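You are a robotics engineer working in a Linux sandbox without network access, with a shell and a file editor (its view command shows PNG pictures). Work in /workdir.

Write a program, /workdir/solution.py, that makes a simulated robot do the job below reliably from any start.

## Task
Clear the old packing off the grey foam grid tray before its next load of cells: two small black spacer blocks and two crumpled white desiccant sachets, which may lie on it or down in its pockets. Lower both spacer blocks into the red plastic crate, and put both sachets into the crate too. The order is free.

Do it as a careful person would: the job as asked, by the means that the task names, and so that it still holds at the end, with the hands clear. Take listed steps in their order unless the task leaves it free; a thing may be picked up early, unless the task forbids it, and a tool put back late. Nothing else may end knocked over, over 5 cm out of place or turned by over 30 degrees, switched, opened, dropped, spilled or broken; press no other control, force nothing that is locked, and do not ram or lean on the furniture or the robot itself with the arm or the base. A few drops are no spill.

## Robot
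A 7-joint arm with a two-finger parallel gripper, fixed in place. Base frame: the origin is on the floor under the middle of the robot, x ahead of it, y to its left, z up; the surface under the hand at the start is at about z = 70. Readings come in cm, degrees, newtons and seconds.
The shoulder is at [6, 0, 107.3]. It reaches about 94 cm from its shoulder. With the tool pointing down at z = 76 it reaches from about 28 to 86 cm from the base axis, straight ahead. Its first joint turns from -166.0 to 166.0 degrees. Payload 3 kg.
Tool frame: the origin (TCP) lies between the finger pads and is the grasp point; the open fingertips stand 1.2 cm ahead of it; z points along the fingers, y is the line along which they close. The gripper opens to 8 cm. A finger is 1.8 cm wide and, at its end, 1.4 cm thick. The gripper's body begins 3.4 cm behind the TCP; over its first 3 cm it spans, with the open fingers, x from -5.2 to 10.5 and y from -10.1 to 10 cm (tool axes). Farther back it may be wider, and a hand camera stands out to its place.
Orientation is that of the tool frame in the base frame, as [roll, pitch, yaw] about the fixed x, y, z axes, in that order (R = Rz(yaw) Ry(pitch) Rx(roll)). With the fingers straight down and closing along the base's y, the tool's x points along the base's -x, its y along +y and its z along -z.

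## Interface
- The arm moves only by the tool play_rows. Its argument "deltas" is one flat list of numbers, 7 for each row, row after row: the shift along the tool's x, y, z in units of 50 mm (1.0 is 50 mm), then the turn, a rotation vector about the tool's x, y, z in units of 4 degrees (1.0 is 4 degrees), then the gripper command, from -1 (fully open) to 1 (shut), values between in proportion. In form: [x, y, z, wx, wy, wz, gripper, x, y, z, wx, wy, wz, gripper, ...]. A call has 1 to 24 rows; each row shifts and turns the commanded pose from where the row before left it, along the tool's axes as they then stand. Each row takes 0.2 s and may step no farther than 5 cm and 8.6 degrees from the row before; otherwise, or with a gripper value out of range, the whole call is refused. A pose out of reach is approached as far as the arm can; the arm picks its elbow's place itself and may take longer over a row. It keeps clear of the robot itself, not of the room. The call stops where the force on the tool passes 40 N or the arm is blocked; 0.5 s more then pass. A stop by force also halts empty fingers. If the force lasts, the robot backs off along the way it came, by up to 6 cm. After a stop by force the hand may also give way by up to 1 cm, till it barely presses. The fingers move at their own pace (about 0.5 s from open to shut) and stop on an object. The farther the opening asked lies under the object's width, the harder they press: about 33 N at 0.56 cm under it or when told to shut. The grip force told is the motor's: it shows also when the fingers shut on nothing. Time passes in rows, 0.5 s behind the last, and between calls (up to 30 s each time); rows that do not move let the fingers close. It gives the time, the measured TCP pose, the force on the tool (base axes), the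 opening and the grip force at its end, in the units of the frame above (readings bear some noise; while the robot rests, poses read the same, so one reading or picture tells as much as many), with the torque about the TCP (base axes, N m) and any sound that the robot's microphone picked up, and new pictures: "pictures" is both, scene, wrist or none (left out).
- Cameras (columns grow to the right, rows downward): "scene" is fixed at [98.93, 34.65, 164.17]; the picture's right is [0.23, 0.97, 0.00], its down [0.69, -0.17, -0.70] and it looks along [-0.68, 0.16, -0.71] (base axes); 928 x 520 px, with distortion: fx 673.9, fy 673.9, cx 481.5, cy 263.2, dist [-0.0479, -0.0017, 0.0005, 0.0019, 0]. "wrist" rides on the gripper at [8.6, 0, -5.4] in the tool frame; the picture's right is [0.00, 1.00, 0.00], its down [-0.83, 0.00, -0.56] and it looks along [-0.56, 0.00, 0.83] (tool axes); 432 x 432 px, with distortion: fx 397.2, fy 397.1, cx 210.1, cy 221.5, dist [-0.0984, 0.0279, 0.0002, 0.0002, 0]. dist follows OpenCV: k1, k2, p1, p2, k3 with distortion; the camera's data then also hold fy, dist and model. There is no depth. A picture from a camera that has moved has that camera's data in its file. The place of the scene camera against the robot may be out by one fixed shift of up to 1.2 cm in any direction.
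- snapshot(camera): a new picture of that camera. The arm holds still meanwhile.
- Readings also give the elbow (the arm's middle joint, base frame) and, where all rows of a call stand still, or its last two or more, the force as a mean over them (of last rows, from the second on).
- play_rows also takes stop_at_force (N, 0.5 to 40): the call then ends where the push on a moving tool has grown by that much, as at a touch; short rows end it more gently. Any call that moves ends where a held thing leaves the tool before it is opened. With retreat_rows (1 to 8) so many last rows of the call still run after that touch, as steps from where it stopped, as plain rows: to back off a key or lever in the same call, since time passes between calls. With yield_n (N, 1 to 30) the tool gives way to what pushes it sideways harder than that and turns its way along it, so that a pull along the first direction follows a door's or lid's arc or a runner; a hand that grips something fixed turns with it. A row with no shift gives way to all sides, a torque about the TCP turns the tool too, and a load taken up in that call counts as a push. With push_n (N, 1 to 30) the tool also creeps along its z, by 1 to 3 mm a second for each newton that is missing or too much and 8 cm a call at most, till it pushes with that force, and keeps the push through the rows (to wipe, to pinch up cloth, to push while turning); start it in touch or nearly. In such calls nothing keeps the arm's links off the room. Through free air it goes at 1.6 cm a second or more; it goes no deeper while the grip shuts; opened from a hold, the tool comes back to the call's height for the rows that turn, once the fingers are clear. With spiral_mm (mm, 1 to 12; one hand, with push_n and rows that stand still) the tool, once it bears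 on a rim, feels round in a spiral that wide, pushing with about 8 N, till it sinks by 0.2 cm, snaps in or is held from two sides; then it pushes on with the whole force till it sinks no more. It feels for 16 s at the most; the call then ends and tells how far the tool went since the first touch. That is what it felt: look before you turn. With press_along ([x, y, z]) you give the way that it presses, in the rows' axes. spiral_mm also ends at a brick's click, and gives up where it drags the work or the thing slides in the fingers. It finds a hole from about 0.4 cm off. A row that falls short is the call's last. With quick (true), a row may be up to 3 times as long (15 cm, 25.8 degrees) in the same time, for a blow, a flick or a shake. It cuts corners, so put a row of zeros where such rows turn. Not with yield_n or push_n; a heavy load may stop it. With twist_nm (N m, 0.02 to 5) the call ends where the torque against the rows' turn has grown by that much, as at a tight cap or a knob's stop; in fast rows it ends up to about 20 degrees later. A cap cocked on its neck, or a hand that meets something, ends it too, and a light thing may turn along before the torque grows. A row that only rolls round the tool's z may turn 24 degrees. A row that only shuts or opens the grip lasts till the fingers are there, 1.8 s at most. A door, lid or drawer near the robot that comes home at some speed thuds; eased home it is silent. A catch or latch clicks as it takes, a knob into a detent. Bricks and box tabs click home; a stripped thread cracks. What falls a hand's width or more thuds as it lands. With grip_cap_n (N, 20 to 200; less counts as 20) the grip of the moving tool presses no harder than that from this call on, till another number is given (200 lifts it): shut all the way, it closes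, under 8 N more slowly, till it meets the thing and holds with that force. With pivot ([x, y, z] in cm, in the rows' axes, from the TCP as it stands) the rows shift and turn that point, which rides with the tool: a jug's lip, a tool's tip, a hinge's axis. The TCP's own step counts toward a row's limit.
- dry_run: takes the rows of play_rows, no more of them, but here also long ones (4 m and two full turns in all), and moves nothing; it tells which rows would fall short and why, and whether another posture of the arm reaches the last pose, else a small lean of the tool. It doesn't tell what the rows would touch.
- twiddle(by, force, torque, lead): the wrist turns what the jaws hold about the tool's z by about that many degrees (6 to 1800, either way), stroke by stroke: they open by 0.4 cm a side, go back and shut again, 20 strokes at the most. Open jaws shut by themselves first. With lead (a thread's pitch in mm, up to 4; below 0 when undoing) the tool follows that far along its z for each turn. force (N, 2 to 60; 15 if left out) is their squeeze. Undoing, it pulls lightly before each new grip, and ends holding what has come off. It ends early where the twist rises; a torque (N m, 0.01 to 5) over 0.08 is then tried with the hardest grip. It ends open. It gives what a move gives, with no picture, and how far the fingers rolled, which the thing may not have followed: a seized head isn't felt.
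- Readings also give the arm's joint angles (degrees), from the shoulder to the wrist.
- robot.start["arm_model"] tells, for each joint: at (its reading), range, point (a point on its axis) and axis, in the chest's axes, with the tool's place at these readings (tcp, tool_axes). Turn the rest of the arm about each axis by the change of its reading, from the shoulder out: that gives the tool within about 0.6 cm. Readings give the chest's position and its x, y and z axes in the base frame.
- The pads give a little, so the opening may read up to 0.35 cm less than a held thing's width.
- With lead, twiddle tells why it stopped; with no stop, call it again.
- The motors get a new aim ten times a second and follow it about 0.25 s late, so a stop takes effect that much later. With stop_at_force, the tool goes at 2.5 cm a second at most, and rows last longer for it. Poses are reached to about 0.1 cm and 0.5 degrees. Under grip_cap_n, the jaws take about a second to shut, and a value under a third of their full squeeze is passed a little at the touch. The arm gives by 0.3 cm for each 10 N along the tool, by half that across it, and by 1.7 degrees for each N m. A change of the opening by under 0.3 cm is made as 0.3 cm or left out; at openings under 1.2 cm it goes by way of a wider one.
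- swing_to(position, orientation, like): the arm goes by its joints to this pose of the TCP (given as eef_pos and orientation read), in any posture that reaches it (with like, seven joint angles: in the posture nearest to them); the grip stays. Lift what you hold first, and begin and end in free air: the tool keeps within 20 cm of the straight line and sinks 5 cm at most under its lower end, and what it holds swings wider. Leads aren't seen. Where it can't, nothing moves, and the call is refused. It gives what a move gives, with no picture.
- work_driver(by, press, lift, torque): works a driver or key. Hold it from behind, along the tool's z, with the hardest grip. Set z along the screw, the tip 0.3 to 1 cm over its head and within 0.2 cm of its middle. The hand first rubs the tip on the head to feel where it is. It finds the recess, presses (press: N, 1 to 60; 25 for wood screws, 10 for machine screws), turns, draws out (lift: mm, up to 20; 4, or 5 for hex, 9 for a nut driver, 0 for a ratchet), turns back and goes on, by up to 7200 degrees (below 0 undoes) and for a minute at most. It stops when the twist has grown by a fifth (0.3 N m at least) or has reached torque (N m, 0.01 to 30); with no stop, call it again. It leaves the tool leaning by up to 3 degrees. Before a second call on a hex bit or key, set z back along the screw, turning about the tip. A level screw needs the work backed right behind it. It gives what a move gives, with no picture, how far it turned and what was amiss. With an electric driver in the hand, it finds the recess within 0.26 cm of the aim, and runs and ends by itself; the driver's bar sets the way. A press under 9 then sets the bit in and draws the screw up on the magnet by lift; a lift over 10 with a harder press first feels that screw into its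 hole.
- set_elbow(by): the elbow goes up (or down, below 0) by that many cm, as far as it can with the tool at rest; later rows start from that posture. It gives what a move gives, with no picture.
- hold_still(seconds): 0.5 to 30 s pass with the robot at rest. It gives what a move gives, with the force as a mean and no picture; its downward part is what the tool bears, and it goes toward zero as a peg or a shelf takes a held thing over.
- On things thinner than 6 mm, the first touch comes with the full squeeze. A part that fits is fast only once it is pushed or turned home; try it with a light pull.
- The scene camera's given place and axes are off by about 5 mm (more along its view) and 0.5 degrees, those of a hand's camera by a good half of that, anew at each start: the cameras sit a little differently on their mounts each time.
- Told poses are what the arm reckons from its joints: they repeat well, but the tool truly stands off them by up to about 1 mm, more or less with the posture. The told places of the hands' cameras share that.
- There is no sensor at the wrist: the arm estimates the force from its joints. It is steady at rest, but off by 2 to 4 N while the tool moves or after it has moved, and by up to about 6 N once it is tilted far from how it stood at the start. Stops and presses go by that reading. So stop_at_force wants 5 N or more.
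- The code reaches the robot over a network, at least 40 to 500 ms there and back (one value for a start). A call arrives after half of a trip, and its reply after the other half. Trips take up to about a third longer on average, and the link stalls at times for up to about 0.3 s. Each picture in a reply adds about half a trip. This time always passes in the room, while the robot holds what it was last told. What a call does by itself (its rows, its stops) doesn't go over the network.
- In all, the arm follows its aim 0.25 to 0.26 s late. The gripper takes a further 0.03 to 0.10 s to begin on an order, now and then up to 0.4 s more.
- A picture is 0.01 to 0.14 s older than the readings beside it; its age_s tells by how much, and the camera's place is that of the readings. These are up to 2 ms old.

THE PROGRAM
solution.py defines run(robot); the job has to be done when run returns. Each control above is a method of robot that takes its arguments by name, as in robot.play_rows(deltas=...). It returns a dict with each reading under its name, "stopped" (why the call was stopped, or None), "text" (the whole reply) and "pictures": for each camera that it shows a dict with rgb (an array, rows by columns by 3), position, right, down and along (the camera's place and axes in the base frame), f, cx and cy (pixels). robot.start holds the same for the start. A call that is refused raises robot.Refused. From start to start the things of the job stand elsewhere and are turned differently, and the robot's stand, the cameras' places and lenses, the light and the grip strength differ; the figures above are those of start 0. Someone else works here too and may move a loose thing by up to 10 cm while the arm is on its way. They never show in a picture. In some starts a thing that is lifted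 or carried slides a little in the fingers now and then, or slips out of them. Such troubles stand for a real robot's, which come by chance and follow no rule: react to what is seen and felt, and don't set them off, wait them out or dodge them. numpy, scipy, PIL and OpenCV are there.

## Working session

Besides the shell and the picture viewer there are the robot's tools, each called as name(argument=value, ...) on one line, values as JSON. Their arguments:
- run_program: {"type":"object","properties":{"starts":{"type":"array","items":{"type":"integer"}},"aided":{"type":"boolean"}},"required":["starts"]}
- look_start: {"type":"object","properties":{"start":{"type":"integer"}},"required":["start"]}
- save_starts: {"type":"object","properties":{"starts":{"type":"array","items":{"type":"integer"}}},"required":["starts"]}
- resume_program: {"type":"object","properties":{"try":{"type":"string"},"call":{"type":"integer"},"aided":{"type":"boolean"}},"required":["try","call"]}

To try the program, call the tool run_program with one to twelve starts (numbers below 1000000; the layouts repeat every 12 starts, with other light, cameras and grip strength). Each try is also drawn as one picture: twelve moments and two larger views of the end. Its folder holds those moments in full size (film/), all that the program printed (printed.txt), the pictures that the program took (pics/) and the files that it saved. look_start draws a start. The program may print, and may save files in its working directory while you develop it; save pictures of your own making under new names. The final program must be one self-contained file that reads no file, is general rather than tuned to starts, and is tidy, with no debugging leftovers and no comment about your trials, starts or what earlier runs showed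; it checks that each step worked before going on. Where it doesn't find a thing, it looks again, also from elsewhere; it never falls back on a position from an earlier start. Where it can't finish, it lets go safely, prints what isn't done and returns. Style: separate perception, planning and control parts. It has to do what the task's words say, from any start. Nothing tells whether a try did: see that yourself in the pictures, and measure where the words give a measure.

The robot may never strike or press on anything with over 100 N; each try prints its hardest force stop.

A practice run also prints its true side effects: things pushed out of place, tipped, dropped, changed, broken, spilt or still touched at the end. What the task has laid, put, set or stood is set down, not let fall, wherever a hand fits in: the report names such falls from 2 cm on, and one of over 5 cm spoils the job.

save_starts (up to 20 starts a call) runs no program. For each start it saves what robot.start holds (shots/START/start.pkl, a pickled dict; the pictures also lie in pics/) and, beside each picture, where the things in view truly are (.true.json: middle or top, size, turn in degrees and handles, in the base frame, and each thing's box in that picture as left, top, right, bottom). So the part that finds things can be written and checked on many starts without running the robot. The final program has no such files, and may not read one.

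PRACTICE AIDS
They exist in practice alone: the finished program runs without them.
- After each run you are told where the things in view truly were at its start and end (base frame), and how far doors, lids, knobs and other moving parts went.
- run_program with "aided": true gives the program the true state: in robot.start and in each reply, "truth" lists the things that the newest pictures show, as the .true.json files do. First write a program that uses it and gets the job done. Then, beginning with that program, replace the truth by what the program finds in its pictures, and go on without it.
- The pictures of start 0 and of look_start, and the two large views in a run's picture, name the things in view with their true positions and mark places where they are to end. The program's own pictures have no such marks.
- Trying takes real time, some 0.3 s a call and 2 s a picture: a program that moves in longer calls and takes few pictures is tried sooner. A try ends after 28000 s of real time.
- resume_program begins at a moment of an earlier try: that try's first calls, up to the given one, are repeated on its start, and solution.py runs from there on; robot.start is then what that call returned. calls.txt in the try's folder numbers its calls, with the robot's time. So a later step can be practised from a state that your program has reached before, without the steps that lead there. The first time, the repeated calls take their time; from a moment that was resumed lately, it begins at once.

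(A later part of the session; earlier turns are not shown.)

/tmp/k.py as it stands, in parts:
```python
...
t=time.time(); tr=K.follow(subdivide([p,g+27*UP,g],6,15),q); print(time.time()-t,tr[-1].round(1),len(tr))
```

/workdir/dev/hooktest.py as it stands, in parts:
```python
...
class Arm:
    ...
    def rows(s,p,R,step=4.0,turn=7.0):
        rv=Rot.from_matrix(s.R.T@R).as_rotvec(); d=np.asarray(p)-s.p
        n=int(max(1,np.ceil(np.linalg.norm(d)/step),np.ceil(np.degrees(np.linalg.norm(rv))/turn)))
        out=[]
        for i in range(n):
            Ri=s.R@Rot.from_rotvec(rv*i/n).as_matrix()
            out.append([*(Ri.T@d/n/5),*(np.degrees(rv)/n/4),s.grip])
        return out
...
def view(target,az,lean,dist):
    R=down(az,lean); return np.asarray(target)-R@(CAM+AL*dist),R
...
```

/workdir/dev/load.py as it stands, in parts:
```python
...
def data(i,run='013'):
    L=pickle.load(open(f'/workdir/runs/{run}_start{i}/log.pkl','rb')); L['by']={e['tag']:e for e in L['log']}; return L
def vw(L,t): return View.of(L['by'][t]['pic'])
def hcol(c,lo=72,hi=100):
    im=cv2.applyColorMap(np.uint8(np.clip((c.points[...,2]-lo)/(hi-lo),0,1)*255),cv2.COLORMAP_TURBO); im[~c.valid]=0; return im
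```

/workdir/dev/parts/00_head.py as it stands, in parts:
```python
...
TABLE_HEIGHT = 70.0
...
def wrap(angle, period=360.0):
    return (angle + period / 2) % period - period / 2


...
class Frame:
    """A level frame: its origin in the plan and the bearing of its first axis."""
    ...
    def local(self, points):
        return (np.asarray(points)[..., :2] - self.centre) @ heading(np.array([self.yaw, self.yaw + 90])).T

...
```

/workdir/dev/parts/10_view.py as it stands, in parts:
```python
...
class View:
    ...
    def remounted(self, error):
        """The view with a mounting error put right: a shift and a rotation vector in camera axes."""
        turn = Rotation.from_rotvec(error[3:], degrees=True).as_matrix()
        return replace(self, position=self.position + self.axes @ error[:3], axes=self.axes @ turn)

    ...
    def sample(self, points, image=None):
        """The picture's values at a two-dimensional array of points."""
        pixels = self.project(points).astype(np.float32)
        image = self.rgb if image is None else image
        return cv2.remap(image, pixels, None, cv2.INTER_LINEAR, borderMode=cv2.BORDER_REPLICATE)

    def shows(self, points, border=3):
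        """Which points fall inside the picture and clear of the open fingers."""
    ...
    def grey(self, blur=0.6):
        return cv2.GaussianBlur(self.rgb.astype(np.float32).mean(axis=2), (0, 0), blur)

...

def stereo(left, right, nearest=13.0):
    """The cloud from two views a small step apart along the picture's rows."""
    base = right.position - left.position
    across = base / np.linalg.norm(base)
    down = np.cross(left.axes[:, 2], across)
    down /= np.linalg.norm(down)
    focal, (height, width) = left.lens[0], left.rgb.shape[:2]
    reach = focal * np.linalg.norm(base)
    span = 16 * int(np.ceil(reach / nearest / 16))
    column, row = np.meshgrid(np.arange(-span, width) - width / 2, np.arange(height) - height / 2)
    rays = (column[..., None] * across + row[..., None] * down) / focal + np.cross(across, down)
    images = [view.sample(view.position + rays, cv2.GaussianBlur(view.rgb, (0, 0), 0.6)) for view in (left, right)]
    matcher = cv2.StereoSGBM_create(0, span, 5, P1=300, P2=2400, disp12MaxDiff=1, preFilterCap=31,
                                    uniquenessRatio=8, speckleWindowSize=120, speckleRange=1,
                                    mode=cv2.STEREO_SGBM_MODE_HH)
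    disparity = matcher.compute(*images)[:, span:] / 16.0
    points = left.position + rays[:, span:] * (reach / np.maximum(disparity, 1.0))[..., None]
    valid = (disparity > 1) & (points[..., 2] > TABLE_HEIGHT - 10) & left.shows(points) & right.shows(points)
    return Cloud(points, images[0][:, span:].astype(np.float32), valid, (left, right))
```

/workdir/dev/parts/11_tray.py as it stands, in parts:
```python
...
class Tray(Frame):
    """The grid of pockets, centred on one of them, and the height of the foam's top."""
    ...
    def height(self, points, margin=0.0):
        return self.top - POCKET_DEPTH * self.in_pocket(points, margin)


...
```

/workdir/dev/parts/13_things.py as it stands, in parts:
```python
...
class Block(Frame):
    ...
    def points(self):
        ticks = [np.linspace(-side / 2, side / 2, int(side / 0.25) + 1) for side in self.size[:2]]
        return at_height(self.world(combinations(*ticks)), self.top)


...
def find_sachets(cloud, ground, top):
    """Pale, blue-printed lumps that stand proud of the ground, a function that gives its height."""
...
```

```bash
cd /workdir; cat dev/load.py; cat dev/collect.py; cat dev/t5.py
```

```text
import glob,pickle,sys
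for f in sorted(glob.glob('/workdir/dev/parts/*.py')): exec(compile(open(f).read(),f,'exec'))
def data(i,run='013'):
    L=pickle.load(open(f'/workdir/runs/{run}_start{i}/log.pkl','rb')); L['by']={e['tag']:e for e in L['log']}; return L
def vw(L,t): return View.of(L['by'][t]['pic'])
def hcol(c,lo=72,hi=100):
    im=cv2.applyColorMap(np.uint8(np.clip((c.points[...,2]-lo)/(hi-lo),0,1)*255),cv2.COLORMAP_TURBO); im[~c.valid]=0; return im
"""Clear two spacer blocks and two desiccant sachets off a foam grid tray into a red crate.

Lengths are in cm and angles in degrees, in the robot's base frame. A pose is an array
[x, y, z, azimuth, lean, roll]: with the fingers down, the azimuth is the bearing of the tool's -x,
a positive lean tips the fingers toward that bearing, and the roll turns them about it.
"""
from dataclasses import dataclass, field, replace

import cv2
import numpy as np
from scipy import ndimage, optimize
from scipy.spatial.transform import Rotation

# Sizes of the parts. The tray's u runs across its pockets and its v along them.
POCKET = np.array([7.8, 18.0])
POCKET_PITCH = np.array([12.46, 20.85])
POCKET_DEPTH = 5.7
CRATE_OUTER = np.array([30.0, 40.0])
CRATE_INNER = np.array([26.2, 36.2])
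CRATE_HEIGHT = 17.0
CRATE_FLOOR = 1.2
BLOCK = (3.5, 7.0, 2.7)
TABLE_HEIGHT = 70.0
TRAY_THICKNESS = 10.0
WANTED = {"block": 2, "sachet": 2}

# The hand, in the tool's axes.
FULL_OPENING = 8.0
FINGER_TIP = 1.2
FINGER_HALF_WIDTH = 0.9
CAMERA_PLACE = np.array([8.6, 0.0, -5.4])
CAMERA_SLANT = 34.3
TOOL_DOWN = np.diag([-1.0, 1.0, -1.0])
UP = np.array([0.0, 0.0, 1.0, 0.0, 0.0, 0.0])


# ======================================================================================== geometry

def wrap(angle, period=360.0):
    return (angle + period / 2) % period - period / 2


def heading(angle):
    return np.stack([np.cos(np.radians(angle)), np.sin(np.radians(angle))], axis=-1)


def bearing(vector):
    return np.degrees(np.arctan2(vector[..., 1], vector[..., 0]))


def at_height(xy, z):
    xy = np.asarray(xy, float)
    return np.concatenate([xy, np.broadcast_to(z, xy.shape[:-1])[..., None]], axis=-1)


def combinations(*values):
    """Every combination of the given values, one to a row."""
    return np.stack(np.meshgrid(*values, indexing="ij"), axis=-1).reshape(-1, len(values)).astype(float)


def tool_axes(pose):
    angles = np.asarray(pose, float)[..., 3:] * [1, -1, 1]
    return Rotation.from_euler("ZYX", angles, degrees=True).as_matrix() @ TOOL_DOWN


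def pose_with(tool_point, place, angles):
    """The pose or poses with these angles that bring a point of the tool to a place."""
    place, angles = np.broadcast_arrays(np.asarray(place, float), np.asarray(angles, float))
    pose = np.concatenate([place, angles], axis=-1)
    pose[..., :3] -= np.einsum("...ij,...j->...i", tool_axes(pose), np.asarray(tool_point, float))
    return pose


@dataclass(frozen=True, eq=False)
class Frame:
    """A level frame: its origin in the plan and the bearing of its first axis."""
    centre: np.ndarray
    yaw: float

    def local(self, points):
        return (np.asarray(points)[..., :2] - self.centre) @ heading(np.array([self.yaw, self.yaw + 90])).T

    def world(self, uv):
        return self.centre + np.asarray(uv) @ heading(np.array([self.yaw, self.yaw + 90]))


def reading_to_pose(reply, near_azimuth):
    axes = Rotation.from_euler("xyz", reply["orientation"], degrees=True).as_matrix()
    azimuth, pitch, roll = Rotation.from_matrix(axes @ TOOL_DOWN).as_euler("ZYX", degrees=True)
    return np.array([*reply["eef_pos"], near_azimuth + wrap(azimuth - near_azimuth), -pitch, roll])


def subdivide(waypoints, step, turn):
    """Poses through the waypoints, no more than a step and a turn apart."""
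    path = [np.asarray(waypoints[0], float)]
    for goal in waypoints[1:]:
        change = goal - path[-1]
        count = int(np.ceil(max(np.linalg.norm(change[:3]) / step, np.linalg.norm(change[3:]) / turn, 1e-6)))
        path.extend(np.linspace(path[-1], goal, count + 1)[1:])


class Kinematics:
    """The arm's chain, to foresee its reach, its joint limits and the place of its wrist."""

    LONGEST_REACH = 70.6
    WRIST_BEHIND = 20.7
    WRIST_ASIDE = 8.8

    def __init__(self, start):
        model, chest = start["arm_model"], np.array(start["chest axes"])
        self.at = np.array(model["at"])
        self.limits = np.array(model["range"]) + [4.0, -4.0]
        self.points = np.array(model["point"]) @ chest + start["chest position"]
        self.axes = np.array(model["axis"]) @ chest
        self.tcp = np.array(model["tcp"]) @ chest + start["chest position"]
        self.tool = tool_axes(reading_to_pose(start, 0.0))
        self.shoulder = self.points[1]

    def chain(self, joints):
        """Points on the joints' axes, those axes, the TCP and the tool's axes."""
        steps = Rotation.from_rotvec(self.axes * np.radians(joints - self.at)[:, None]).as_matrix()
        turn, shift, points, axes = np.eye(3), np.zeros(3), [], []
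        for point, axis, step in zip(self.points, self.axes, steps):
            points.append(turn @ point + shift)
            axes.append(turn @ axis)
            turn = turn @ step
            shift = points[-1] - turn @ point
        return np.array(points), np.array(axes), turn @ self.tcp + shift, turn @ self.tool

    def within_reach(self, poses):
        """A quick test of the distance from the shoulder to the wrist."""
        fingers = tool_axes(poses)[..., 2]
        span = poses[..., :3] - self.WRIST_BEHIND * fingers - self.shoulder
        along = np.sum(span * fingers, axis=-1)
        aside = np.linalg.norm(np.cross(span, fingers), axis=-1) - self.WRIST_ASIDE
        distance = np.hypot(along, aside)
        return (distance < self.LONGEST_REACH) & (distance > 24.0)

    def unwind(self, poses, pose, joints):
        """The same poses with the azimuth that keeps the last joint nearest its middle."""
        poses = np.array(poses, float)
        swing = bearing(poses[..., :2] - self.shoulder[:2]) - bearing(pose[:2] - self.shoulder[:2])
        middle = pose[3] + wrap(swing) + joints[6] - self.limits[6].mean()
        poses[..., 3] = middle + wrap(poses[..., 3] - middle)
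        return poses

    def follow(self, path, joints):
        """The joint angles along a path, or None where the arm could not follow it."""
        trail = []
        for pose, tool in zip(path, tool_axes(path)):
            for _ in range(8):
                points, axes, tcp, turn = self.chain(joints)
                error = np.r_[pose[:3] - tcp, 30.0 * Rotation.from_matrix(tool @ turn.T).as_rotvec()]
                if np.linalg.norm(error) < 0.3:
                    break
                jacobian = np.vstack([np.cross(axes, tcp - points).T, 30.0 * axes.T])
                step = jacobian.T @ np.linalg.solve(jacobian @ jacobian.T + 4.0 * np.eye(6), error)
                joints = joints + np.degrees(step)
            else:
                return None
            excess = np.maximum(self.limits[:, 0] - joints, joints - self.limits[:, 1])
            trail.append((joints, excess.max()))
        allowed = max(trail[0][1], 0.0) + 0.5
        return np.array([q for q, _ in trail]) if all(e <= allowed for _, e in trail) else None

    def wrist_balls(self, joints):
        """Centres and radii of balls that cover the wrist and the forearm."""
        points, axes, _, _ = self.chain(joints)
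        wrist, side, forearm = points[5], axes[5], -axes[4]
        balls = ((0, 0, 5.2), (0, 4.5, 5.0), (0, 9.0, 4.7), (7, 9.0, 4.0), (14, 6.0, 5.0), (22, 2.0, 6.5))
        return (np.array([wrist + back * forearm + left * side for back, left, _ in balls]),
                np.array([radius for _, _, radius in balls]))


# ========================================================================================= control

class Arm:
    """Moves the hand along paths of poses and keeps the latest readings."""

    def __init__(self, robot):
        self.robot = robot
        self.opening = FULL_OPENING
        self._read(robot.start, 0.0)

    def _read(self, reply, azimuth):
        self.pose = reading_to_pose(reply, azimuth)
        self.joints = np.array(reply["joint angles"], float)
        self.width = reply["grip_width"]
        self.stopped = reply["stopped"]

    def _play(self, rows, azimuth, **options):
        deltas = [float(value) for row in rows for value in row]
        self._read(self.robot.play_rows(deltas=deltas, **options), azimuth)
        return not self.stopped

    def move(self, *waypoints, step=4.0, **options):
        """Go through the waypoints; False where the motion was stopped."""
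        path = subdivide([self.pose, *waypoints], step, 7.5)
        axes = tool_axes(path)
        shifts = np.einsum("nji,nj->ni", axes[:-1], np.diff(path[:, :3], axis=0))
        turns = Rotation.from_matrix(axes[:-1].transpose(0, 2, 1) @ axes[1:]).as_rotvec(degrees=True)
        rows = np.column_stack([shifts / 5, turns / 4, np.full(len(shifts), 1 - self.opening / 4)])
        for first in range(0, len(rows), 24):
            if not self._play(rows[first:first + 24], path[first:first + 25, 3].mean(), **options):
                return False
        return True

    def is_at(self, pose, tolerance=0.4):
        return np.linalg.norm(self.pose[:3] - pose[:3]) < tolerance and np.abs(self.pose - pose)[3:].max() < 3

    def set_opening(self, opening, ramp=1):
        """Open or close the fingers, over so many rows."""
        openings = np.r_[np.linspace(min(self.opening, FULL_OPENING), opening, ramp + 1)[1:], opening, opening]
        self.opening = opening
        return self._play([[0, 0, 0, 0, 0, 0, 1 - width / 4] for width in openings], self.pose[3])

    def picture(self, camera="wrist"):
        return self.robot.snapshot(camera=camera)["pictures"][camera]


import pickle
def view_pose(target,az,slant,dist):
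    d=np.r_[heading(az)*np.sin(np.radians(slant)),-np.cos(np.radians(slant))]
    return pose_with(CAMERA_PLACE,np.asarray(target)-d*dist,[az,slant-CAMERA_SLANT,0])
def run(robot):
    arm=Arm(robot); K=Kinematics(robot.start); log=[]
    T=robot.start['truth']; T=T['things'] if isinstance(T,dict) else T
    B=[t for t in T if 'block' in t['name']]; S=[t for t in T if 'sachet' in t['name']]; C=[t for t in T if 'top' in t][0]
    yaw=B[0]['yaw']; v=heading(yaw+90)
    B.sort(key=lambda t:t['centre'][:2]@v); S.sort(key=lambda t:t['centre'][:2]@v)
    F=Frame(np.array(B[0]['centre'][:2]),yaw)
    def snap(tag):
        o=robot.snapshot(camera='wrist'); log.append(dict(tag=tag,pic=o['pictures']['wrist'],truth=o.get('truth'),pose=arm.pose.copy()))
    def goto(cands):
        for g in cands:
            g=K.unwind(g,arm.pose,arm.joints)
            if not K.within_reach(g): continue
            z=max(104,min(arm.pose[2],g[2])); a=arm.pose.copy(); b=g.copy(); a[2]=max(a[2],z); b[2]=max(b[2],z)
            tr=K.follow(subdivide([arm.pose,a,b,g],6,15),arm.joints)
            if tr is None or tr[:,1].min()<-35: continue
            ok=arm.move(a,b,g)
            if not ok or not arm.is_at(g): print('miss',g.round(1),arm.pose.round(1),arm.stopped)
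            return g
        print('no view')
    def stereo(tag,target,azs,slants,dist,base):
        c=[view_pose(target,az,s,dist) for s in slants for az in azs]
        for g in c: g[:3]-=tool_axes(g)[:,1]*base/2
        g=goto(c)
        if g is None: return
        snap(tag+'L'); g=g.copy(); g[:3]+=tool_axes(g)[:,1]*base; arm.move(g); snap(tag+'R')
    def tp(u,v,z=80.1): return at_height(F.world([u,v]),z)
    stereo('surA',tp(0,8),[yaw,yaw+45,yaw-45],[10,20,0],44,6)
    for k,(da,s,d) in enumerate([(0,5,27),(-80,25,28),(80,30,28),(0,40,30)]):
        if goto([view_pose(tp(4,0),yaw+da+e,s,d) for e in (0,-15,15,-30,30)]) is not None: snap(f'cal{k}')
    stereo('surB',tp(0,48),[yaw,yaw+45,yaw-45],[10,20,0],44,6)
    stereo('crate',tp(30,32,86),[yaw,yaw+20,yaw-20],[15,25,35],38,6)
    for k,t in enumerate(S): stereo(f'sachet{k}',t['centre'],[yaw+90,yaw,yaw-90],[10,20],25,4)
    for k,t in enumerate(B):
        stereo(f'block{k}',t['centre'],[yaw],[15,25],26,4)
        goto([np.array([*t['centre'][:2],82,yaw,0,0])]); snap(f'hover{k}')
        goto([view_pose(t['centre'],yaw,20,24)]); snap(f'again{k}')
    pickle.dump(dict(start=robot.start,log=log,origin=F.centre,yaw=yaw),open('log.pkl','wb'))
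exec(open('/workdir/dev/load.py').read())
np.set_printoptions(precision=1,suppress=True,linewidth=200)
cal=pickle.load(open('dev/cal.pkl','rb'))
def tr(e,name):
    T=e['truth']; T=T['things'] if isinstance(T,dict) else T; return [t for t in T if name in t['name']]
keep={}
for i in (0,1,2,4,7,8,9,10,11,18):
    L=data(i); F=Frame(L['origin'],L['yaw']); err,top=cal[i]; tray=Tray(F.centre,F.yaw,top); out=[]
    for n in ['surA','surB','crate','sachet0','sachet1','block0','block1']:
        if n+'L' not in L['by']: continue
        c=stereo(vw(L,n+'L').remounted(err),vw(L,n+'R').remounted(err))
        S=find_sachets(c,lambda p:tray.height(p,0.6),top); T=tr(L['by'][n+'L'],'sachet')
        o=[]
        for s in S:
            t=min(T,key=lambda t:np.linalg.norm(t['centre'][:2]-s.centre)) if T else dict(centre=[0,0,0],foot_top_z=[0,0])
            o.append(f"{F.local(s.centre)-F.local(np.array(t['centre']))}{wrap(s.yaw-F.yaw-90,180):.0f}/{s.top-t['foot_top_z'][1]:.1f}")
            if n[:3]=='sac': keep.setdefault(n,[]).append(np.c_[F.local(s.points)-F.local(np.array(t['centre'])),s.points[:,2]])
        if o or n[:2] in('su','sa'): out.append(n[:2]+n[-1]+':'+','.join(o))
    print(i,' '.join(out))
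im=np.full((800,1500,3),255,np.uint8)
for r,n in enumerate(['sachet0','sachet1']):
    P=np.vstack(keep[n][:6])[::3]
    for k,(lo,hi) in enumerate([(-6,-3),(-3,-1),(-1,1),(1,3),(3,6)]):
        Q=P[(P[:,1]>lo)&(P[:,1]<hi)]
        ox,oy=150+k*300,380+r*400
        for x in range(-4,5,2): cv2.line(im,(ox+x*30,oy),(ox+x*30,oy-360),(220,220,220),1)
        for z in range(78,91,2): cv2.line(im,(ox-130,oy-(z-78)*30),(ox+130,oy-(z-78)*30),(220,220,220),1); cv2.putText(im,str(z),(ox-148,oy-(z-78)*30),0,.4,(0,0,0))
        X=np.clip(ox+Q[:,0]*30,0,1499).astype(int); Y=np.clip(oy-(Q[:,2]-78)*30,0,799).astype(int); im[Y,X]=(200,0,0)
cv2.imwrite('dev/sheet.png',im)
```

View /workdir/start0/pics/000_scene.png

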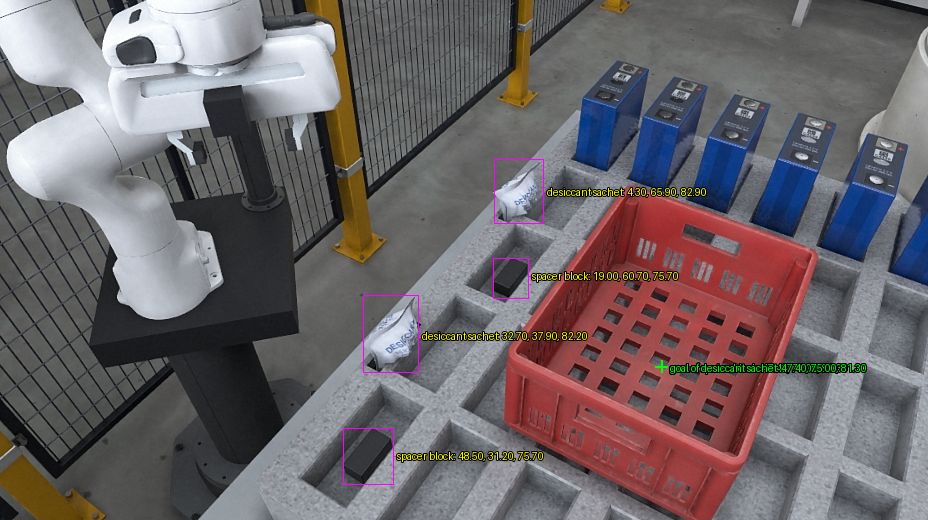

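```bash
cd /workdir; ls shots shots/0 shots/0/pics; cat dev/util.py dev/mont.py dev/sheet.py; cat dev/hooktest.py | tail -70; ls runs/013_start0 runs/013_start0/film; python -c "
import json
print(open('shots/0/pics/'+sorted(__import__('os').listdir('shots/0/pics'))[-1]).read()[:1500])"
```

```text
shots:
0
1
10
11
12
13
14
15
16
17
18
19
2
3
4
5
6
7
8
9

shots/0:
pics
start.pkl

shots/0/pics:
000_scene.json
000_scene.png
000_scene.true.json
000_wrist.json
000_wrist.png
000_wrist.true.json
import pickle,cv2,numpy as np,json
def project(p,P):
    d=np.asarray(P,float)-np.asarray(p['position'])
    z=d@np.asarray(p['along']); x=d@np.asarray(p['right'])/z; y=d@np.asarray(p['down'])/z
    k1,k2,p1,p2,k3=p['dist']; r2=x*x+y*y; s=1+k1*r2+k2*r2*r2+k3*r2**3
    xd=x*s+2*p1*x*y+p2*(r2+2*x*x); yd=y*s+p1*(r2+2*y*y)+2*p2*x*y
    return np.stack([p['f']*xd+p['cx'],p['fy']*yd+p['cy']],-1)
def ray(p,uv):
    K=np.array([[p['f'],0,p['cx']],[0,p['fy'],p['cy']],[0,0,1.]])
    n=cv2.undistortPoints(np.asarray(uv,float).reshape(-1,1,2),K,np.asarray(p['dist'],float)).reshape(-1,2)
    return n[:,:1]*p['right']+n[:,1:]*p['down']+np.asarray(p['along'])
def hit(p,uv,z):
    r=ray(p,uv); o=np.asarray(p['position']); return o+r*((z-o[2])/r[:,2])[:,None]
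def ortho(p,c,yaw,z,ur,vr,res):
    u=np.arange(ur[0],ur[1],res); v=np.arange(vr[0],vr[1],res)
    U,V=np.meshgrid(u,v); a=np.radians(yaw)
    P=np.stack([c[0]+U*np.cos(a)+V*np.sin(a),c[1]+U*np.sin(a)-V*np.cos(a),np.full_like(U,z)],-1)
    q=project(p,P).astype(np.float32)
    return cv2.remap(p['rgb'],q[...,0],q[...,1],cv2.INTER_CUBIC)
import pickle,cv2,numpy as np
for g in range(3):
    ims=[]
    for i in range(g*4,g*4+4):
        s=pickle.load(open(f'shots/{i}/start.pkl','rb'))
        im=s['pictures']['scene']['rgb'][:,:,::-1].copy()
        cv2.putText(im,str(i),(10,30),0,1,(0,255,0),2)
        ims.append(im)
    cv2.imwrite(f'dev/m{g}.png',np.vstack([np.hstack(ims[:2]),np.hstack(ims[2:])]))
ims=[]
for i in range(12):
    s=pickle.load(open(f'shots/{i}/start.pkl','rb'))
    im=s['pictures']['wrist']['rgb'][:,:,::-1].copy()
    cv2.putText(im,str(i),(10,30),0,1,(0,255,0),2)
    ims.append(im)
cv2.imwrite('dev/mw.png',np.vstack([np.hstack(ims[k:k+4]) for k in (0,4,8)]))
import sys,glob,cv2,numpy as np
d=sys.argv[1]; cam=sys.argv[2] if len(sys.argv)>2 else 'wrist'
fs=sorted(glob.glob(d+f'/pics/*_{cam}.png'))
if len(sys.argv)>3: fs=fs[int(sys.argv[3]):int(sys.argv[4])]
ims=[]
for f in fs:
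    im=cv2.imread(f); cv2.putText(im,f.split('/')[-1][:3],(5,20),0,.6,(0,255,0),2); ims.append(im)
n=4 if cam=='wrist' else 2
while len(ims)%n: ims.append(np.zeros_like(ims[0]))
cv2.imwrite('dev/sheet.png',np.vstack([np.hstack(ims[i:i+n]) for i in range(0,len(ims),n)]))
        o=s.take(s.r.play_rows(deltas=[0,0,0,0,0,0,g]*n,**k))
        print('grip',g,'t',o['t'],o['eef_pos'],o['grip_width'],o['gripper_force'],o['contact_force'],o['stopped'])
        return o
    def snap(s,cam='wrist',tag=''):
        o=s.r.snapshot(camera=cam)
        s.log.append(dict(tag=tag,cam=cam,pic=o['pictures'][cam],p=s.p,R=s.R,truth=o.get('truth'),w=s.o['grip_width']))
        return o
    def save(s):
        pickle.dump(s.log,open('log.pkl','wb'))
CAM=np.array([8.6,0,-5.4]); AL=np.array([-0.5636,0,0.826])
def view(target,az,lean,dist):
    R=down(az,lean); return np.asarray(target)-R@(CAM+AL*dist),R
def things(o,name):
    t=o['truth']; t=t['things'] if isinstance(t,dict) else t
    return [x for x in t if name in x['name']]
SH=np.array([6,0,107.3])
def j7(p,az): return np.degrees(np.arctan2(p[1],p[0]-6))-az
def travel(a,p,az,lean=0,step=3.0,tag='travel',**k):
    """with explicit unwrapped azimuth"""
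    n=int(max(1,np.ceil(abs(az-a.az)/150)))
    p0=a.p.copy(); az0=a.az; l0=a.lean
    for i in range(1,n+1):
        f=i/n
        o=a.go(p0+(np.asarray(p)-p0)*f,down(az0+(az-az0)*f,l0+(lean-l0)*f),step=step,tag=tag,**k)
        if o['stopped']: break
    a.az=az0+(az-az0)*f; a.lean=lean
    return o
def near(o,name,p):
    t=[x for x in things(o,name) if 'centre' in x]
    return min(t,key=lambda x:np.linalg.norm(np.array(x['centre'])-p)) if t else None

def g(w): return 1-w/4
def run(robot):
    import io,contextlib
    ev=[]
    with open('full.txt','w') as f, contextlib.redirect_stdout(f):
        try: job(robot,ev)
        except Exception as e: ev.append(repr(e))
    open('ev.txt','w').write('\n'.join(ev)+'\n'); print('\n'.join(ev))
def job(robot,ev):
    a=Arm(robot); yaw=45; a.az=0; a.lean=0
    u=np.array([np.cos(np.radians(yaw)),np.sin(np.radians(yaw)),0]); v=np.array([-u[1],u[0],0])
    B=things(robot.start,'block'); B.sort(key=lambda x:np.dot(x['centre'],v)); c0=np.array(B[1]['centre'])
    def crate(o): return np.array([x for x in things(o,'crate') if 'top' in x][0]['top'])
    k0=crate(robot.start)
    def blk():
        sh=crate(a.snap('scene'))-k0
        o=a.snap('wrist'); t=near(o,'block',a.p); c=c0+sh
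        s=np.array(t['centre'])
        return s,c,np.round([(s-c)@u,(s-c)@v,t['yaw']-yaw,t['tilt']],1).tolist(),np.round([sh@u,sh@v],1).tolist()
    a.set(1,2); travel(a,[c0[0],c0[1],104],yaw-90); a.go([c0[0],c0[1],83])
    for gap,phi,k in [(1.1,12,dict(press=.25,step=.6)),(1.1,12,dict(press=.25,step=1.5)),(0.8,7,dict(press=.25,step=1.5)),(0.8,7,dict(press=.15,step=3)),(0.5,3,dict(press=.2,step=1.5)),(0.5,3,dict(press=.3,step=.5)),(1.5,18,dict(press=.2,step=1.5)),(0.1,0,dict(press=.2,step=1.5)),(0.1,0,dict(press=.15,step=3)),(0.1,0,dict(push_n=7,step=.1))]:
        s,c,b,sh=blk(); d=gap-5.5
        if b[1]>d+0.15:
            q=s+v*5.0
            a.grip=1; a.go([q[0],q[1],82],down(yaw-90)); a.set(1,2); a.go([q[0],q[1],76.9],step=.5,stop_at_force=8)
            e=q+v*(d-b[1]-0.6)
            a.go([e[0],e[1],76.9],step=.3,stop_at_force=8,tag='back'); a.go(a.p+v*.3+[0,0,5.1])
            s,c,b,sh=blk()
        R=down(yaw-90,-phi); edge=R@np.array([-.9,0,1.2])
        e=c+u*np.clip(b[0],-1.5,1.5)+v*(-9+3*np.tan(np.radians(phi))+0.25); e[2]=77.1
        q=e-edge; ax=R[:,2]
        a.grip=1; a.go(q-ax*4,R); a.set(1,2); a.go(q-ax*.5,step=1,stop_at_force=8); o=a.go(q+ax*.5,step=0.08,stop_at_force=5)
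        zt=(a.p+edge)[2]; k2=dict(k); pr=k2.pop('press',0)
        if pr: a.go(a.p-[0,0,pr],R,step=.05)
        F0=a.o['contact_force']
        t0=a.p.copy(); p1=a.p+v*3; p1[2]=zt-edge[2]-pr; 
        o=a.go(a.p+v*3,R,tag='DRAG',**k2); mv=(a.p-t0)@v
        F=o['contact_force']; a.go(a.p+[0,0,4.5]); _,_,b2,sh2=blk()
        ev.append(f'{gap} {phi} {k}: edge z {zt:.2f} tool {mv:.2f} F {F0} {F} {b} -> {b2} tray {sh2} {(o["stopped"] or "")[8:60]}')
runs/013_start0:
calls.txt
film
film.png
log.pkl
pics
printed.txt
solution.py

runs/013_start0/film:
00_0s.png
01_6s.png
02_15s.png
03_24s.png
04_29s.png
05_34s.png
06_39s.png
07_45s.png
08_51s.png
09_57s.png
10_63s.png
11_63s.png
{"time_s": 0.0, "things": [{"name": "spacer block", "centre": [19.0, 60.7, 75.7], "size": [3.5, 7.0, 2.7], "yaw": 45.0, "tilt": 0, "foot_top_z": [74.4, 77.1]}, {"name": "reject crate", "top": [47.4, 75.0, 81.3], "size": [36.2, 26.2], "yaw": 135.0}, {"name": "spacer block", "centre": [48.5, 31.2, 75.7], "size": [3.5, 7.0, 2.7], "yaw": 45.0, "tilt": 0, "foot_top_z": [74.4, 77.1], "box": [224, 68, 278, 124]}, {"name": "desiccant sachet", "centre": [32.7, 37.9, 82.2], "size": [7.5, 11.4, 8.6], "yaw": 45.0, "tilt": 0, "foot_top_z": [77.9, 86.5], "box": [282, -7, 341, 12]}, {"name": "desiccant sachet", "centre": [4.3, 65.9, 82.9], "size": [7.1, 11.4, 10.0], "yaw": 45.0, "tilt": 0, "foot_top_z": [77.9, 87.9]}]}
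```

```bash
cd /workdir; python -c "
import pickle,cv2,numpy as np,json
ims=[]
for i in range(12):
    s=pickle.load(open(f'shots/{i}/start.pkl','rb'))
    im=cv2.resize(s['pictures']['scene']['rgb'][:,:,::-1].copy(),None,fx=.6,fy=.6,interpolation=cv2.INTER_AREA)
    cv2.putText(im,str(i),(10,30),0,1,(0,255,0),2); ims.append(im)
    T=json.load(open(f'shots/{i}/pics/000_scene.true.json'))['things']
    print(i,np.round(s['eef_pos']),[(t['name'].split()[-1][:2],np.round(t.get('centre',t.get('top'))[:2]).astype(int).tolist()) for t in T])
cv2.imwrite('dev/sheet.png',np.vstack([np.hstack(ims[k:k+3]) for k in (0,3,6,9)]))
"
```

```text
0 [ 41.  26. 126.] [('bl', [19, 61]), ('cr', [47, 75]), ('bl', [48, 31]), ('sa', [33, 38]), ('sa', [4, 66])]
1 [ 30.  38. 123.] [('bl', [27, 34]), ('cr', [55, 48]), ('bl', [56, 4]), ('sa', [40, 11]), ('sa', [12, 39])]
2 [ 53.  15. 120.] [('bl', [27, 45]), ('cr', [56, 60]), ('bl', [57, 16]), ('sa', [41, 22]), ('sa', [13, 50])]
3 [ 33.  19. 119.] [('bl', [21, 57]), ('cr', [50, 71]), ('bl', [51, 27]), ('sa', [35, 34]), ('sa', [7, 62])]
4 [  4.  41. 125.] [('bl', [22, 50]), ('cr', [51, 64]), ('bl', [52, 21]), ('sa', [36, 27]), ('sa', [8, 55])]
5 [ 23.  51. 120.] [('bl', [21, 42]), ('cr', [49, 56]), ('bl', [50, 12]), ('sa', [34, 19]), ('sa', [6, 47]), ('cr', [49, 56])]
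6 [ 22.  32. 122.] [('bl', [21, 35]), ('cr', [49, 49]), ('bl', [50, 5]), ('sa', [34, 12]), ('sa', [6, 40])]
7 [ 15.  46. 129.] [('bl', [37, 44]), ('cr', [65, 58]), ('bl', [66, 14]), ('sa', [50, 21]), ('sa', [22, 49])]
8 [ 41.  17. 123.] [('bl', [22, 37]), ('cr', [51, 51]), ('bl', [52, 7]), ('sa', [36, 14]), ('sa', [8, 42])]
9 [ 39.  25. 121.] [('bl', [24, 56]), ('cr', [52, 70]), ('bl', [54, 26]), ('sa', [38, 33]), ('sa', [10, 61])]
10 [ 38.  37. 128.] [('bl', [30, 36]), ('cr', [58, 50]), ('bl', [59, 6]), ('sa', [43, 13]), ('sa', [15, 41])]
11 [ 45. -12. 119.] [('bl', [41, 10]), ('cr', [71, 0]), ('bl', [41, -32]), ('sa', [34, -16]), ('sa', [34, 24]), ('cr', [71, 0])]
```

View /workdir/dev/sheet.png

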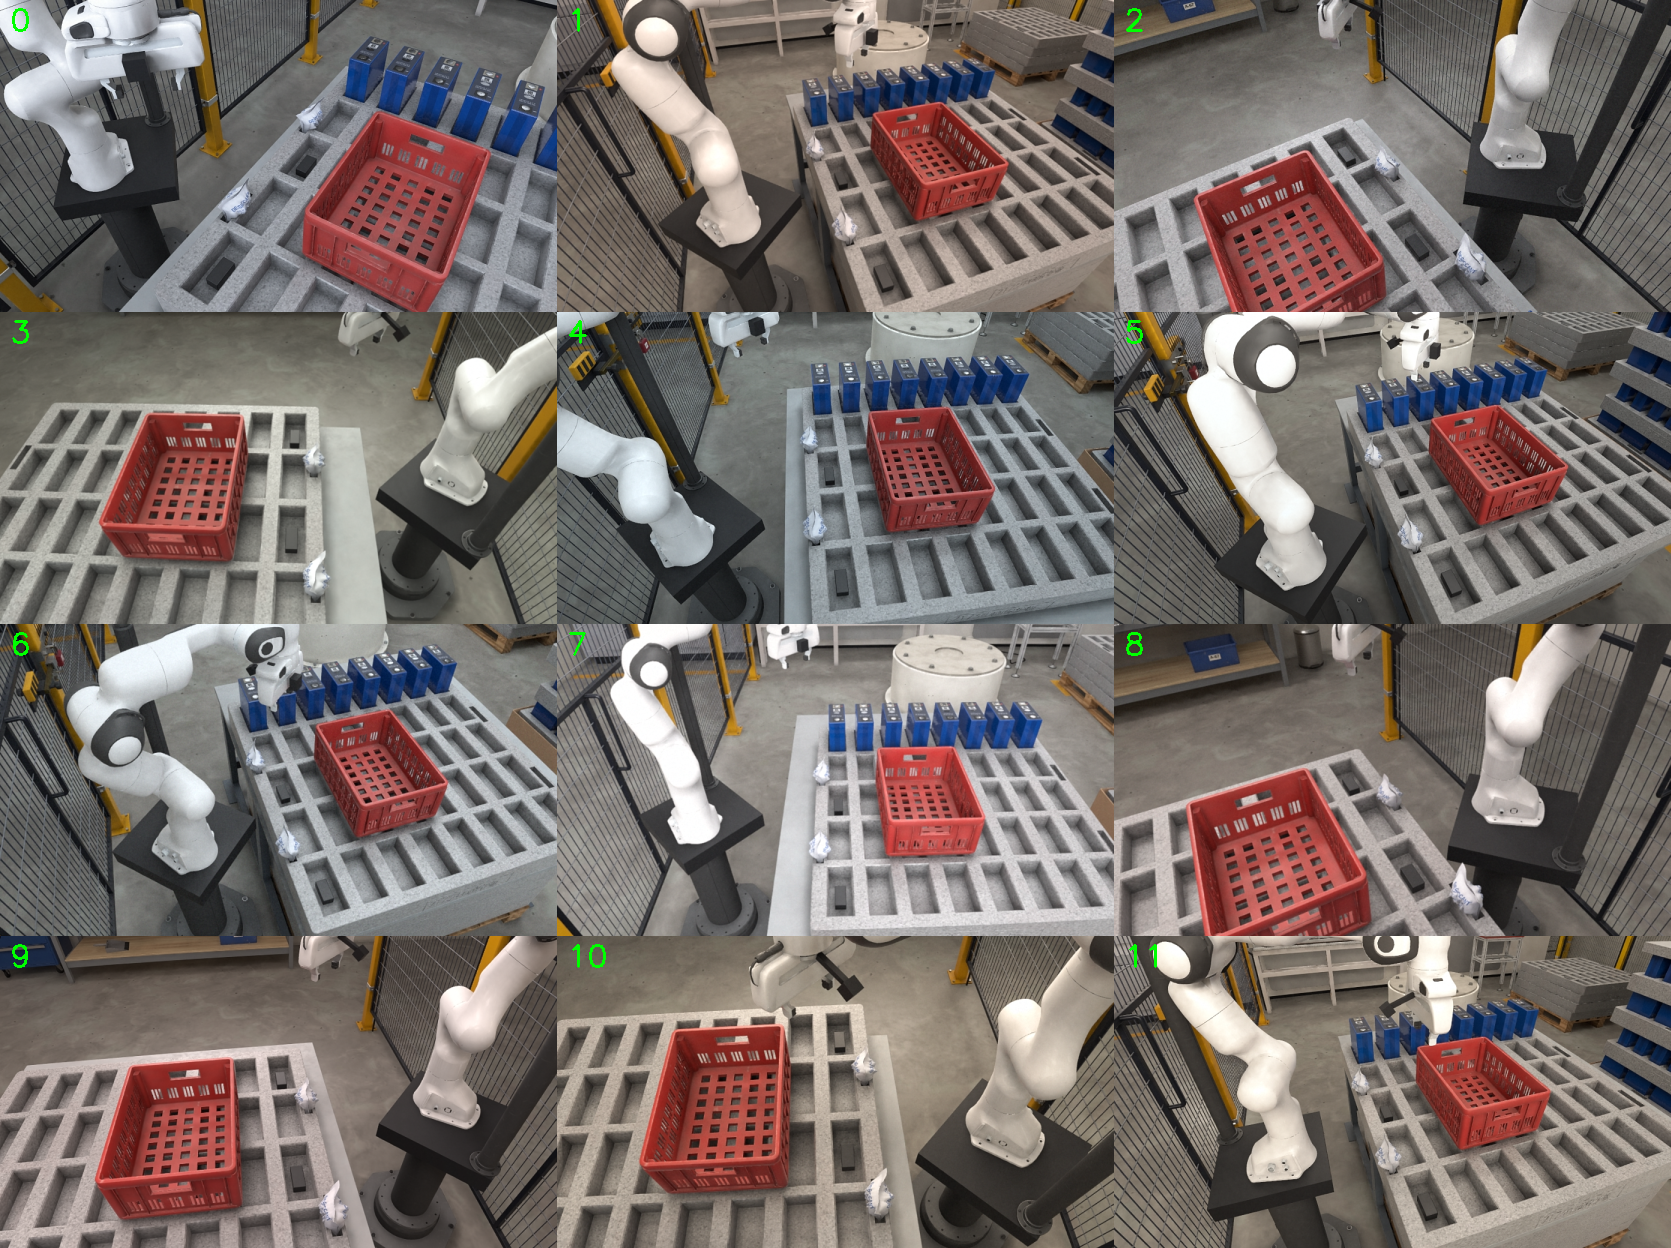

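```bash
cd /workdir; df -h . | tail -1; ls runs/013_start0/pics | head -8; head -12 runs/013_start0/calls.txt | cut -c1-150
python - <<'E'
import re
p='/workdir/dev/parts/10_view.py'; s=open(p).read()
s=s.replace('''    valid = (disparity > 1) & (points[..., 2] > TABLE_HEIGHT - 10) & left.shows(points) & right.shows(points)
''','''    valid = (disparity > 1) & (points[..., 2] > TABLE_HEIGHT - 10) & left.shows(points) & right.shows(points)
    valid &= likeness(*(view.sample(points, view.grey()) for view in (left, right))) > NCC
''')
s=s.replace('''def stereo(left, right, nearest=13.0):''','''NCC=0.6
def likeness(first, second, window=(7, 7)):
    """The correlation of two pictures around each pixel, kept low where they are plain."""
    def covariance(a, b):
        return cv2.blur(a * b, window) - cv2.blur(a, window) * cv2.blur(b, window)

    first, second = first.astype(float), second.astype(float)
    return covariance(first, second) / np.sqrt((covariance(first, first) + 1) * (covariance(second, second) + 1))


def stereo(left, right, nearest=13.0):''')
open(p,'w').write(s)
E
cat > dev/t6.py <<'E'
exec(open('/workdir/dev/load.py').read())
np.set_printoptions(precision=1,suppress=True,linewidth=200)
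cal=pickle.load(open('dev/cal.pkl','rb'))
def tr(e,name):
    T=e['truth']; T=T['things'] if isinstance(T,dict) else T; return [t for t in T if name in t['name']]
D={i:data(i) for i in (0,1,2,4,7,8,9,10,11,18)}
for NCC in (-2,0.4,0.6,0.75):
  R=[];miss=0
  for i,L in D.items():
    F=Frame(L['origin'],L['yaw']); err,top=cal[i]; tray=Tray(F.centre,F.yaw,top)
    for n in ['surA','surB','sachet0','sachet1']:
        if n+'L' not in L['by']: continue
        c=stereo(vw(L,n+'L').remounted(err),vw(L,n+'R').remounted(err))
        S=find_sachets(c,lambda p:tray.height(p,0.6),top); T=tr(L['by'][n+'L'],'sachet')
        if not S: miss+=1
        for s in S:
            t=min(T,key=lambda t:np.linalg.norm(t['centre'][:2]-s.centre))
            R.append([i,n[1]=='a',*(F.local(s.centre)-F.local(np.array(t['centre']))),wrap(s.yaw-F.yaw-90,180),s.top-t['foot_top_z'][1],len(s.points)])
  R=np.array(R,float); print(NCC,'miss',miss,'n',len(R),'med',np.median(R[:,2:],0),'maxabs',np.abs(R[:,2:6]).max(0))
  print(R[(np.abs(R[:,2:4]).max(1)>1.2)|(np.abs(R[:,4])>20)])
E
python dev/t6.py
```

```text
/dev/vda        252G  2.3G   79G   3% /
000_scene.json
000_scene.png
000_wrist.json
000_wrist.png
002_wrist.json
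002_wrist.png
004_wrist.json
004_wrist.png
1 2.4 s play_rows
2 2.5 s snapshot
3 3.5 s play_rows
4 3.6 s snapshot
5 5.9 s play_rows
6 6.0 s snapshot
7 9.9 s play_rows
8 10.0 s snapshot
9 15.4 s play_rows
10 16.5 s play_rows
11 16.6 s snapshot
12 20.3 s play_rows
-2 miss 0 n 38 med [  -0.1   -0.3   -4.3   -0.6 8421. ] maxabs [ 2.   6.  38.7  4.7]
[[    0.      1.     -1.5     4.3    17.4    -0.6 16446. ]
 [    2.      1.     -1.2     0.1    38.7     4.7 10233. ]
 [    4.      1.     -2.      4.9    15.6    -0.3 10946. ]
 [   10.      0.     -1.9    -6.    -15.6    -0.4  7377. ]
 [   10.      0.      0.1    -1.4     9.4    -1.4  4298. ]]
0.4 miss 0 n 38 med [  -0.1   -0.3   -1.8   -0.6 5848. ] maxabs [ 1.5  4.4 36.5  4.3]
[[   2.     1.    -1.2    0.    36.5    4.3 7439. ]
 [   4.     1.    -1.5    4.4   10.2   -0.5 5757. ]
 [  10.     0.    -0.    -1.1   24.6   -1.4 3725. ]
 [  18.     1.    -0.5   -0.5   23.5   -1.3 7685. ]]
0.6 miss 0 n 38 med [  -0.1   -0.3   -2.4   -0.6 5544. ] maxabs [ 1.4  4.3 42.6  1.7]
[[   2.     1.    -1.    -0.2   42.6    0.4 6498. ]
 [   4.     1.    -1.4    4.3   12.3   -0.6 4673. ]
 [  10.     0.    -0.6   -1.4   37.2   -1.4 3308. ]
 [  18.     1.    -0.5   -0.5   23.3   -1.3 7050. ]]
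0.75 miss 0 n 38 med [  -0.1   -0.3   -3.9   -0.6 5220.5] maxabs [ 1.2  1.7 56.8  1.8]
[[   2.     1.    -0.8   -0.3   56.8    0.3 5514. ]
 [   4.     1.    -1.2    1.7  -39.7   -0.6 3193. ]
 [  10.     0.    -0.4   -1.2   30.1   -1.4 3011. ]
 [  18.     1.    -0.5   -0.5   20.7   -1.3 6482. ]]
```

```bash
cd /workdir; cat > dev/t7.py <<'E'
exec(open('/workdir/dev/load.py').read())
cal=pickle.load(open('dev/cal.pkl','rb'))
NCC=0.6; rows=[]
for i,n in ((2,'sachet0'),(2,'sachet1'),(4,'sachet0'),(4,'sachet1'),(18,'sachet0'),(18,'sachet1')):
    L=data(i); F=Frame(L['origin'],L['yaw']); err,top=cal[i]; tray=Tray(F.centre,F.yaw,top)
    if n+'L' not in L['by']: continue
    c=stereo(vw(L,n+'L').remounted(err),vw(L,n+'R').remounted(err))
    S=find_sachets(c,lambda p:tray.height(p,0.6),top)
    im=np.uint8(c.colours)[...,::-1]; h=hcol(c,68,92)
    print(i,n,[round(wrap(s.yaw-F.yaw-90,180)) for s in S])
    rows.append(np.vstack([im,h])[::,:])
cv2.imwrite('dev/sheet.png',cv2.resize(np.hstack(rows),None,fx=.62,fy=.62,interpolation=cv2.INTER_AREA))
E
python dev/t7.py
```

```text
2 sachet0 [43]
2 sachet1 [-4]
4 sachet0 [-10]
4 sachet1 [12]
18 sachet0 [23]
18 sachet1 [-9]
```

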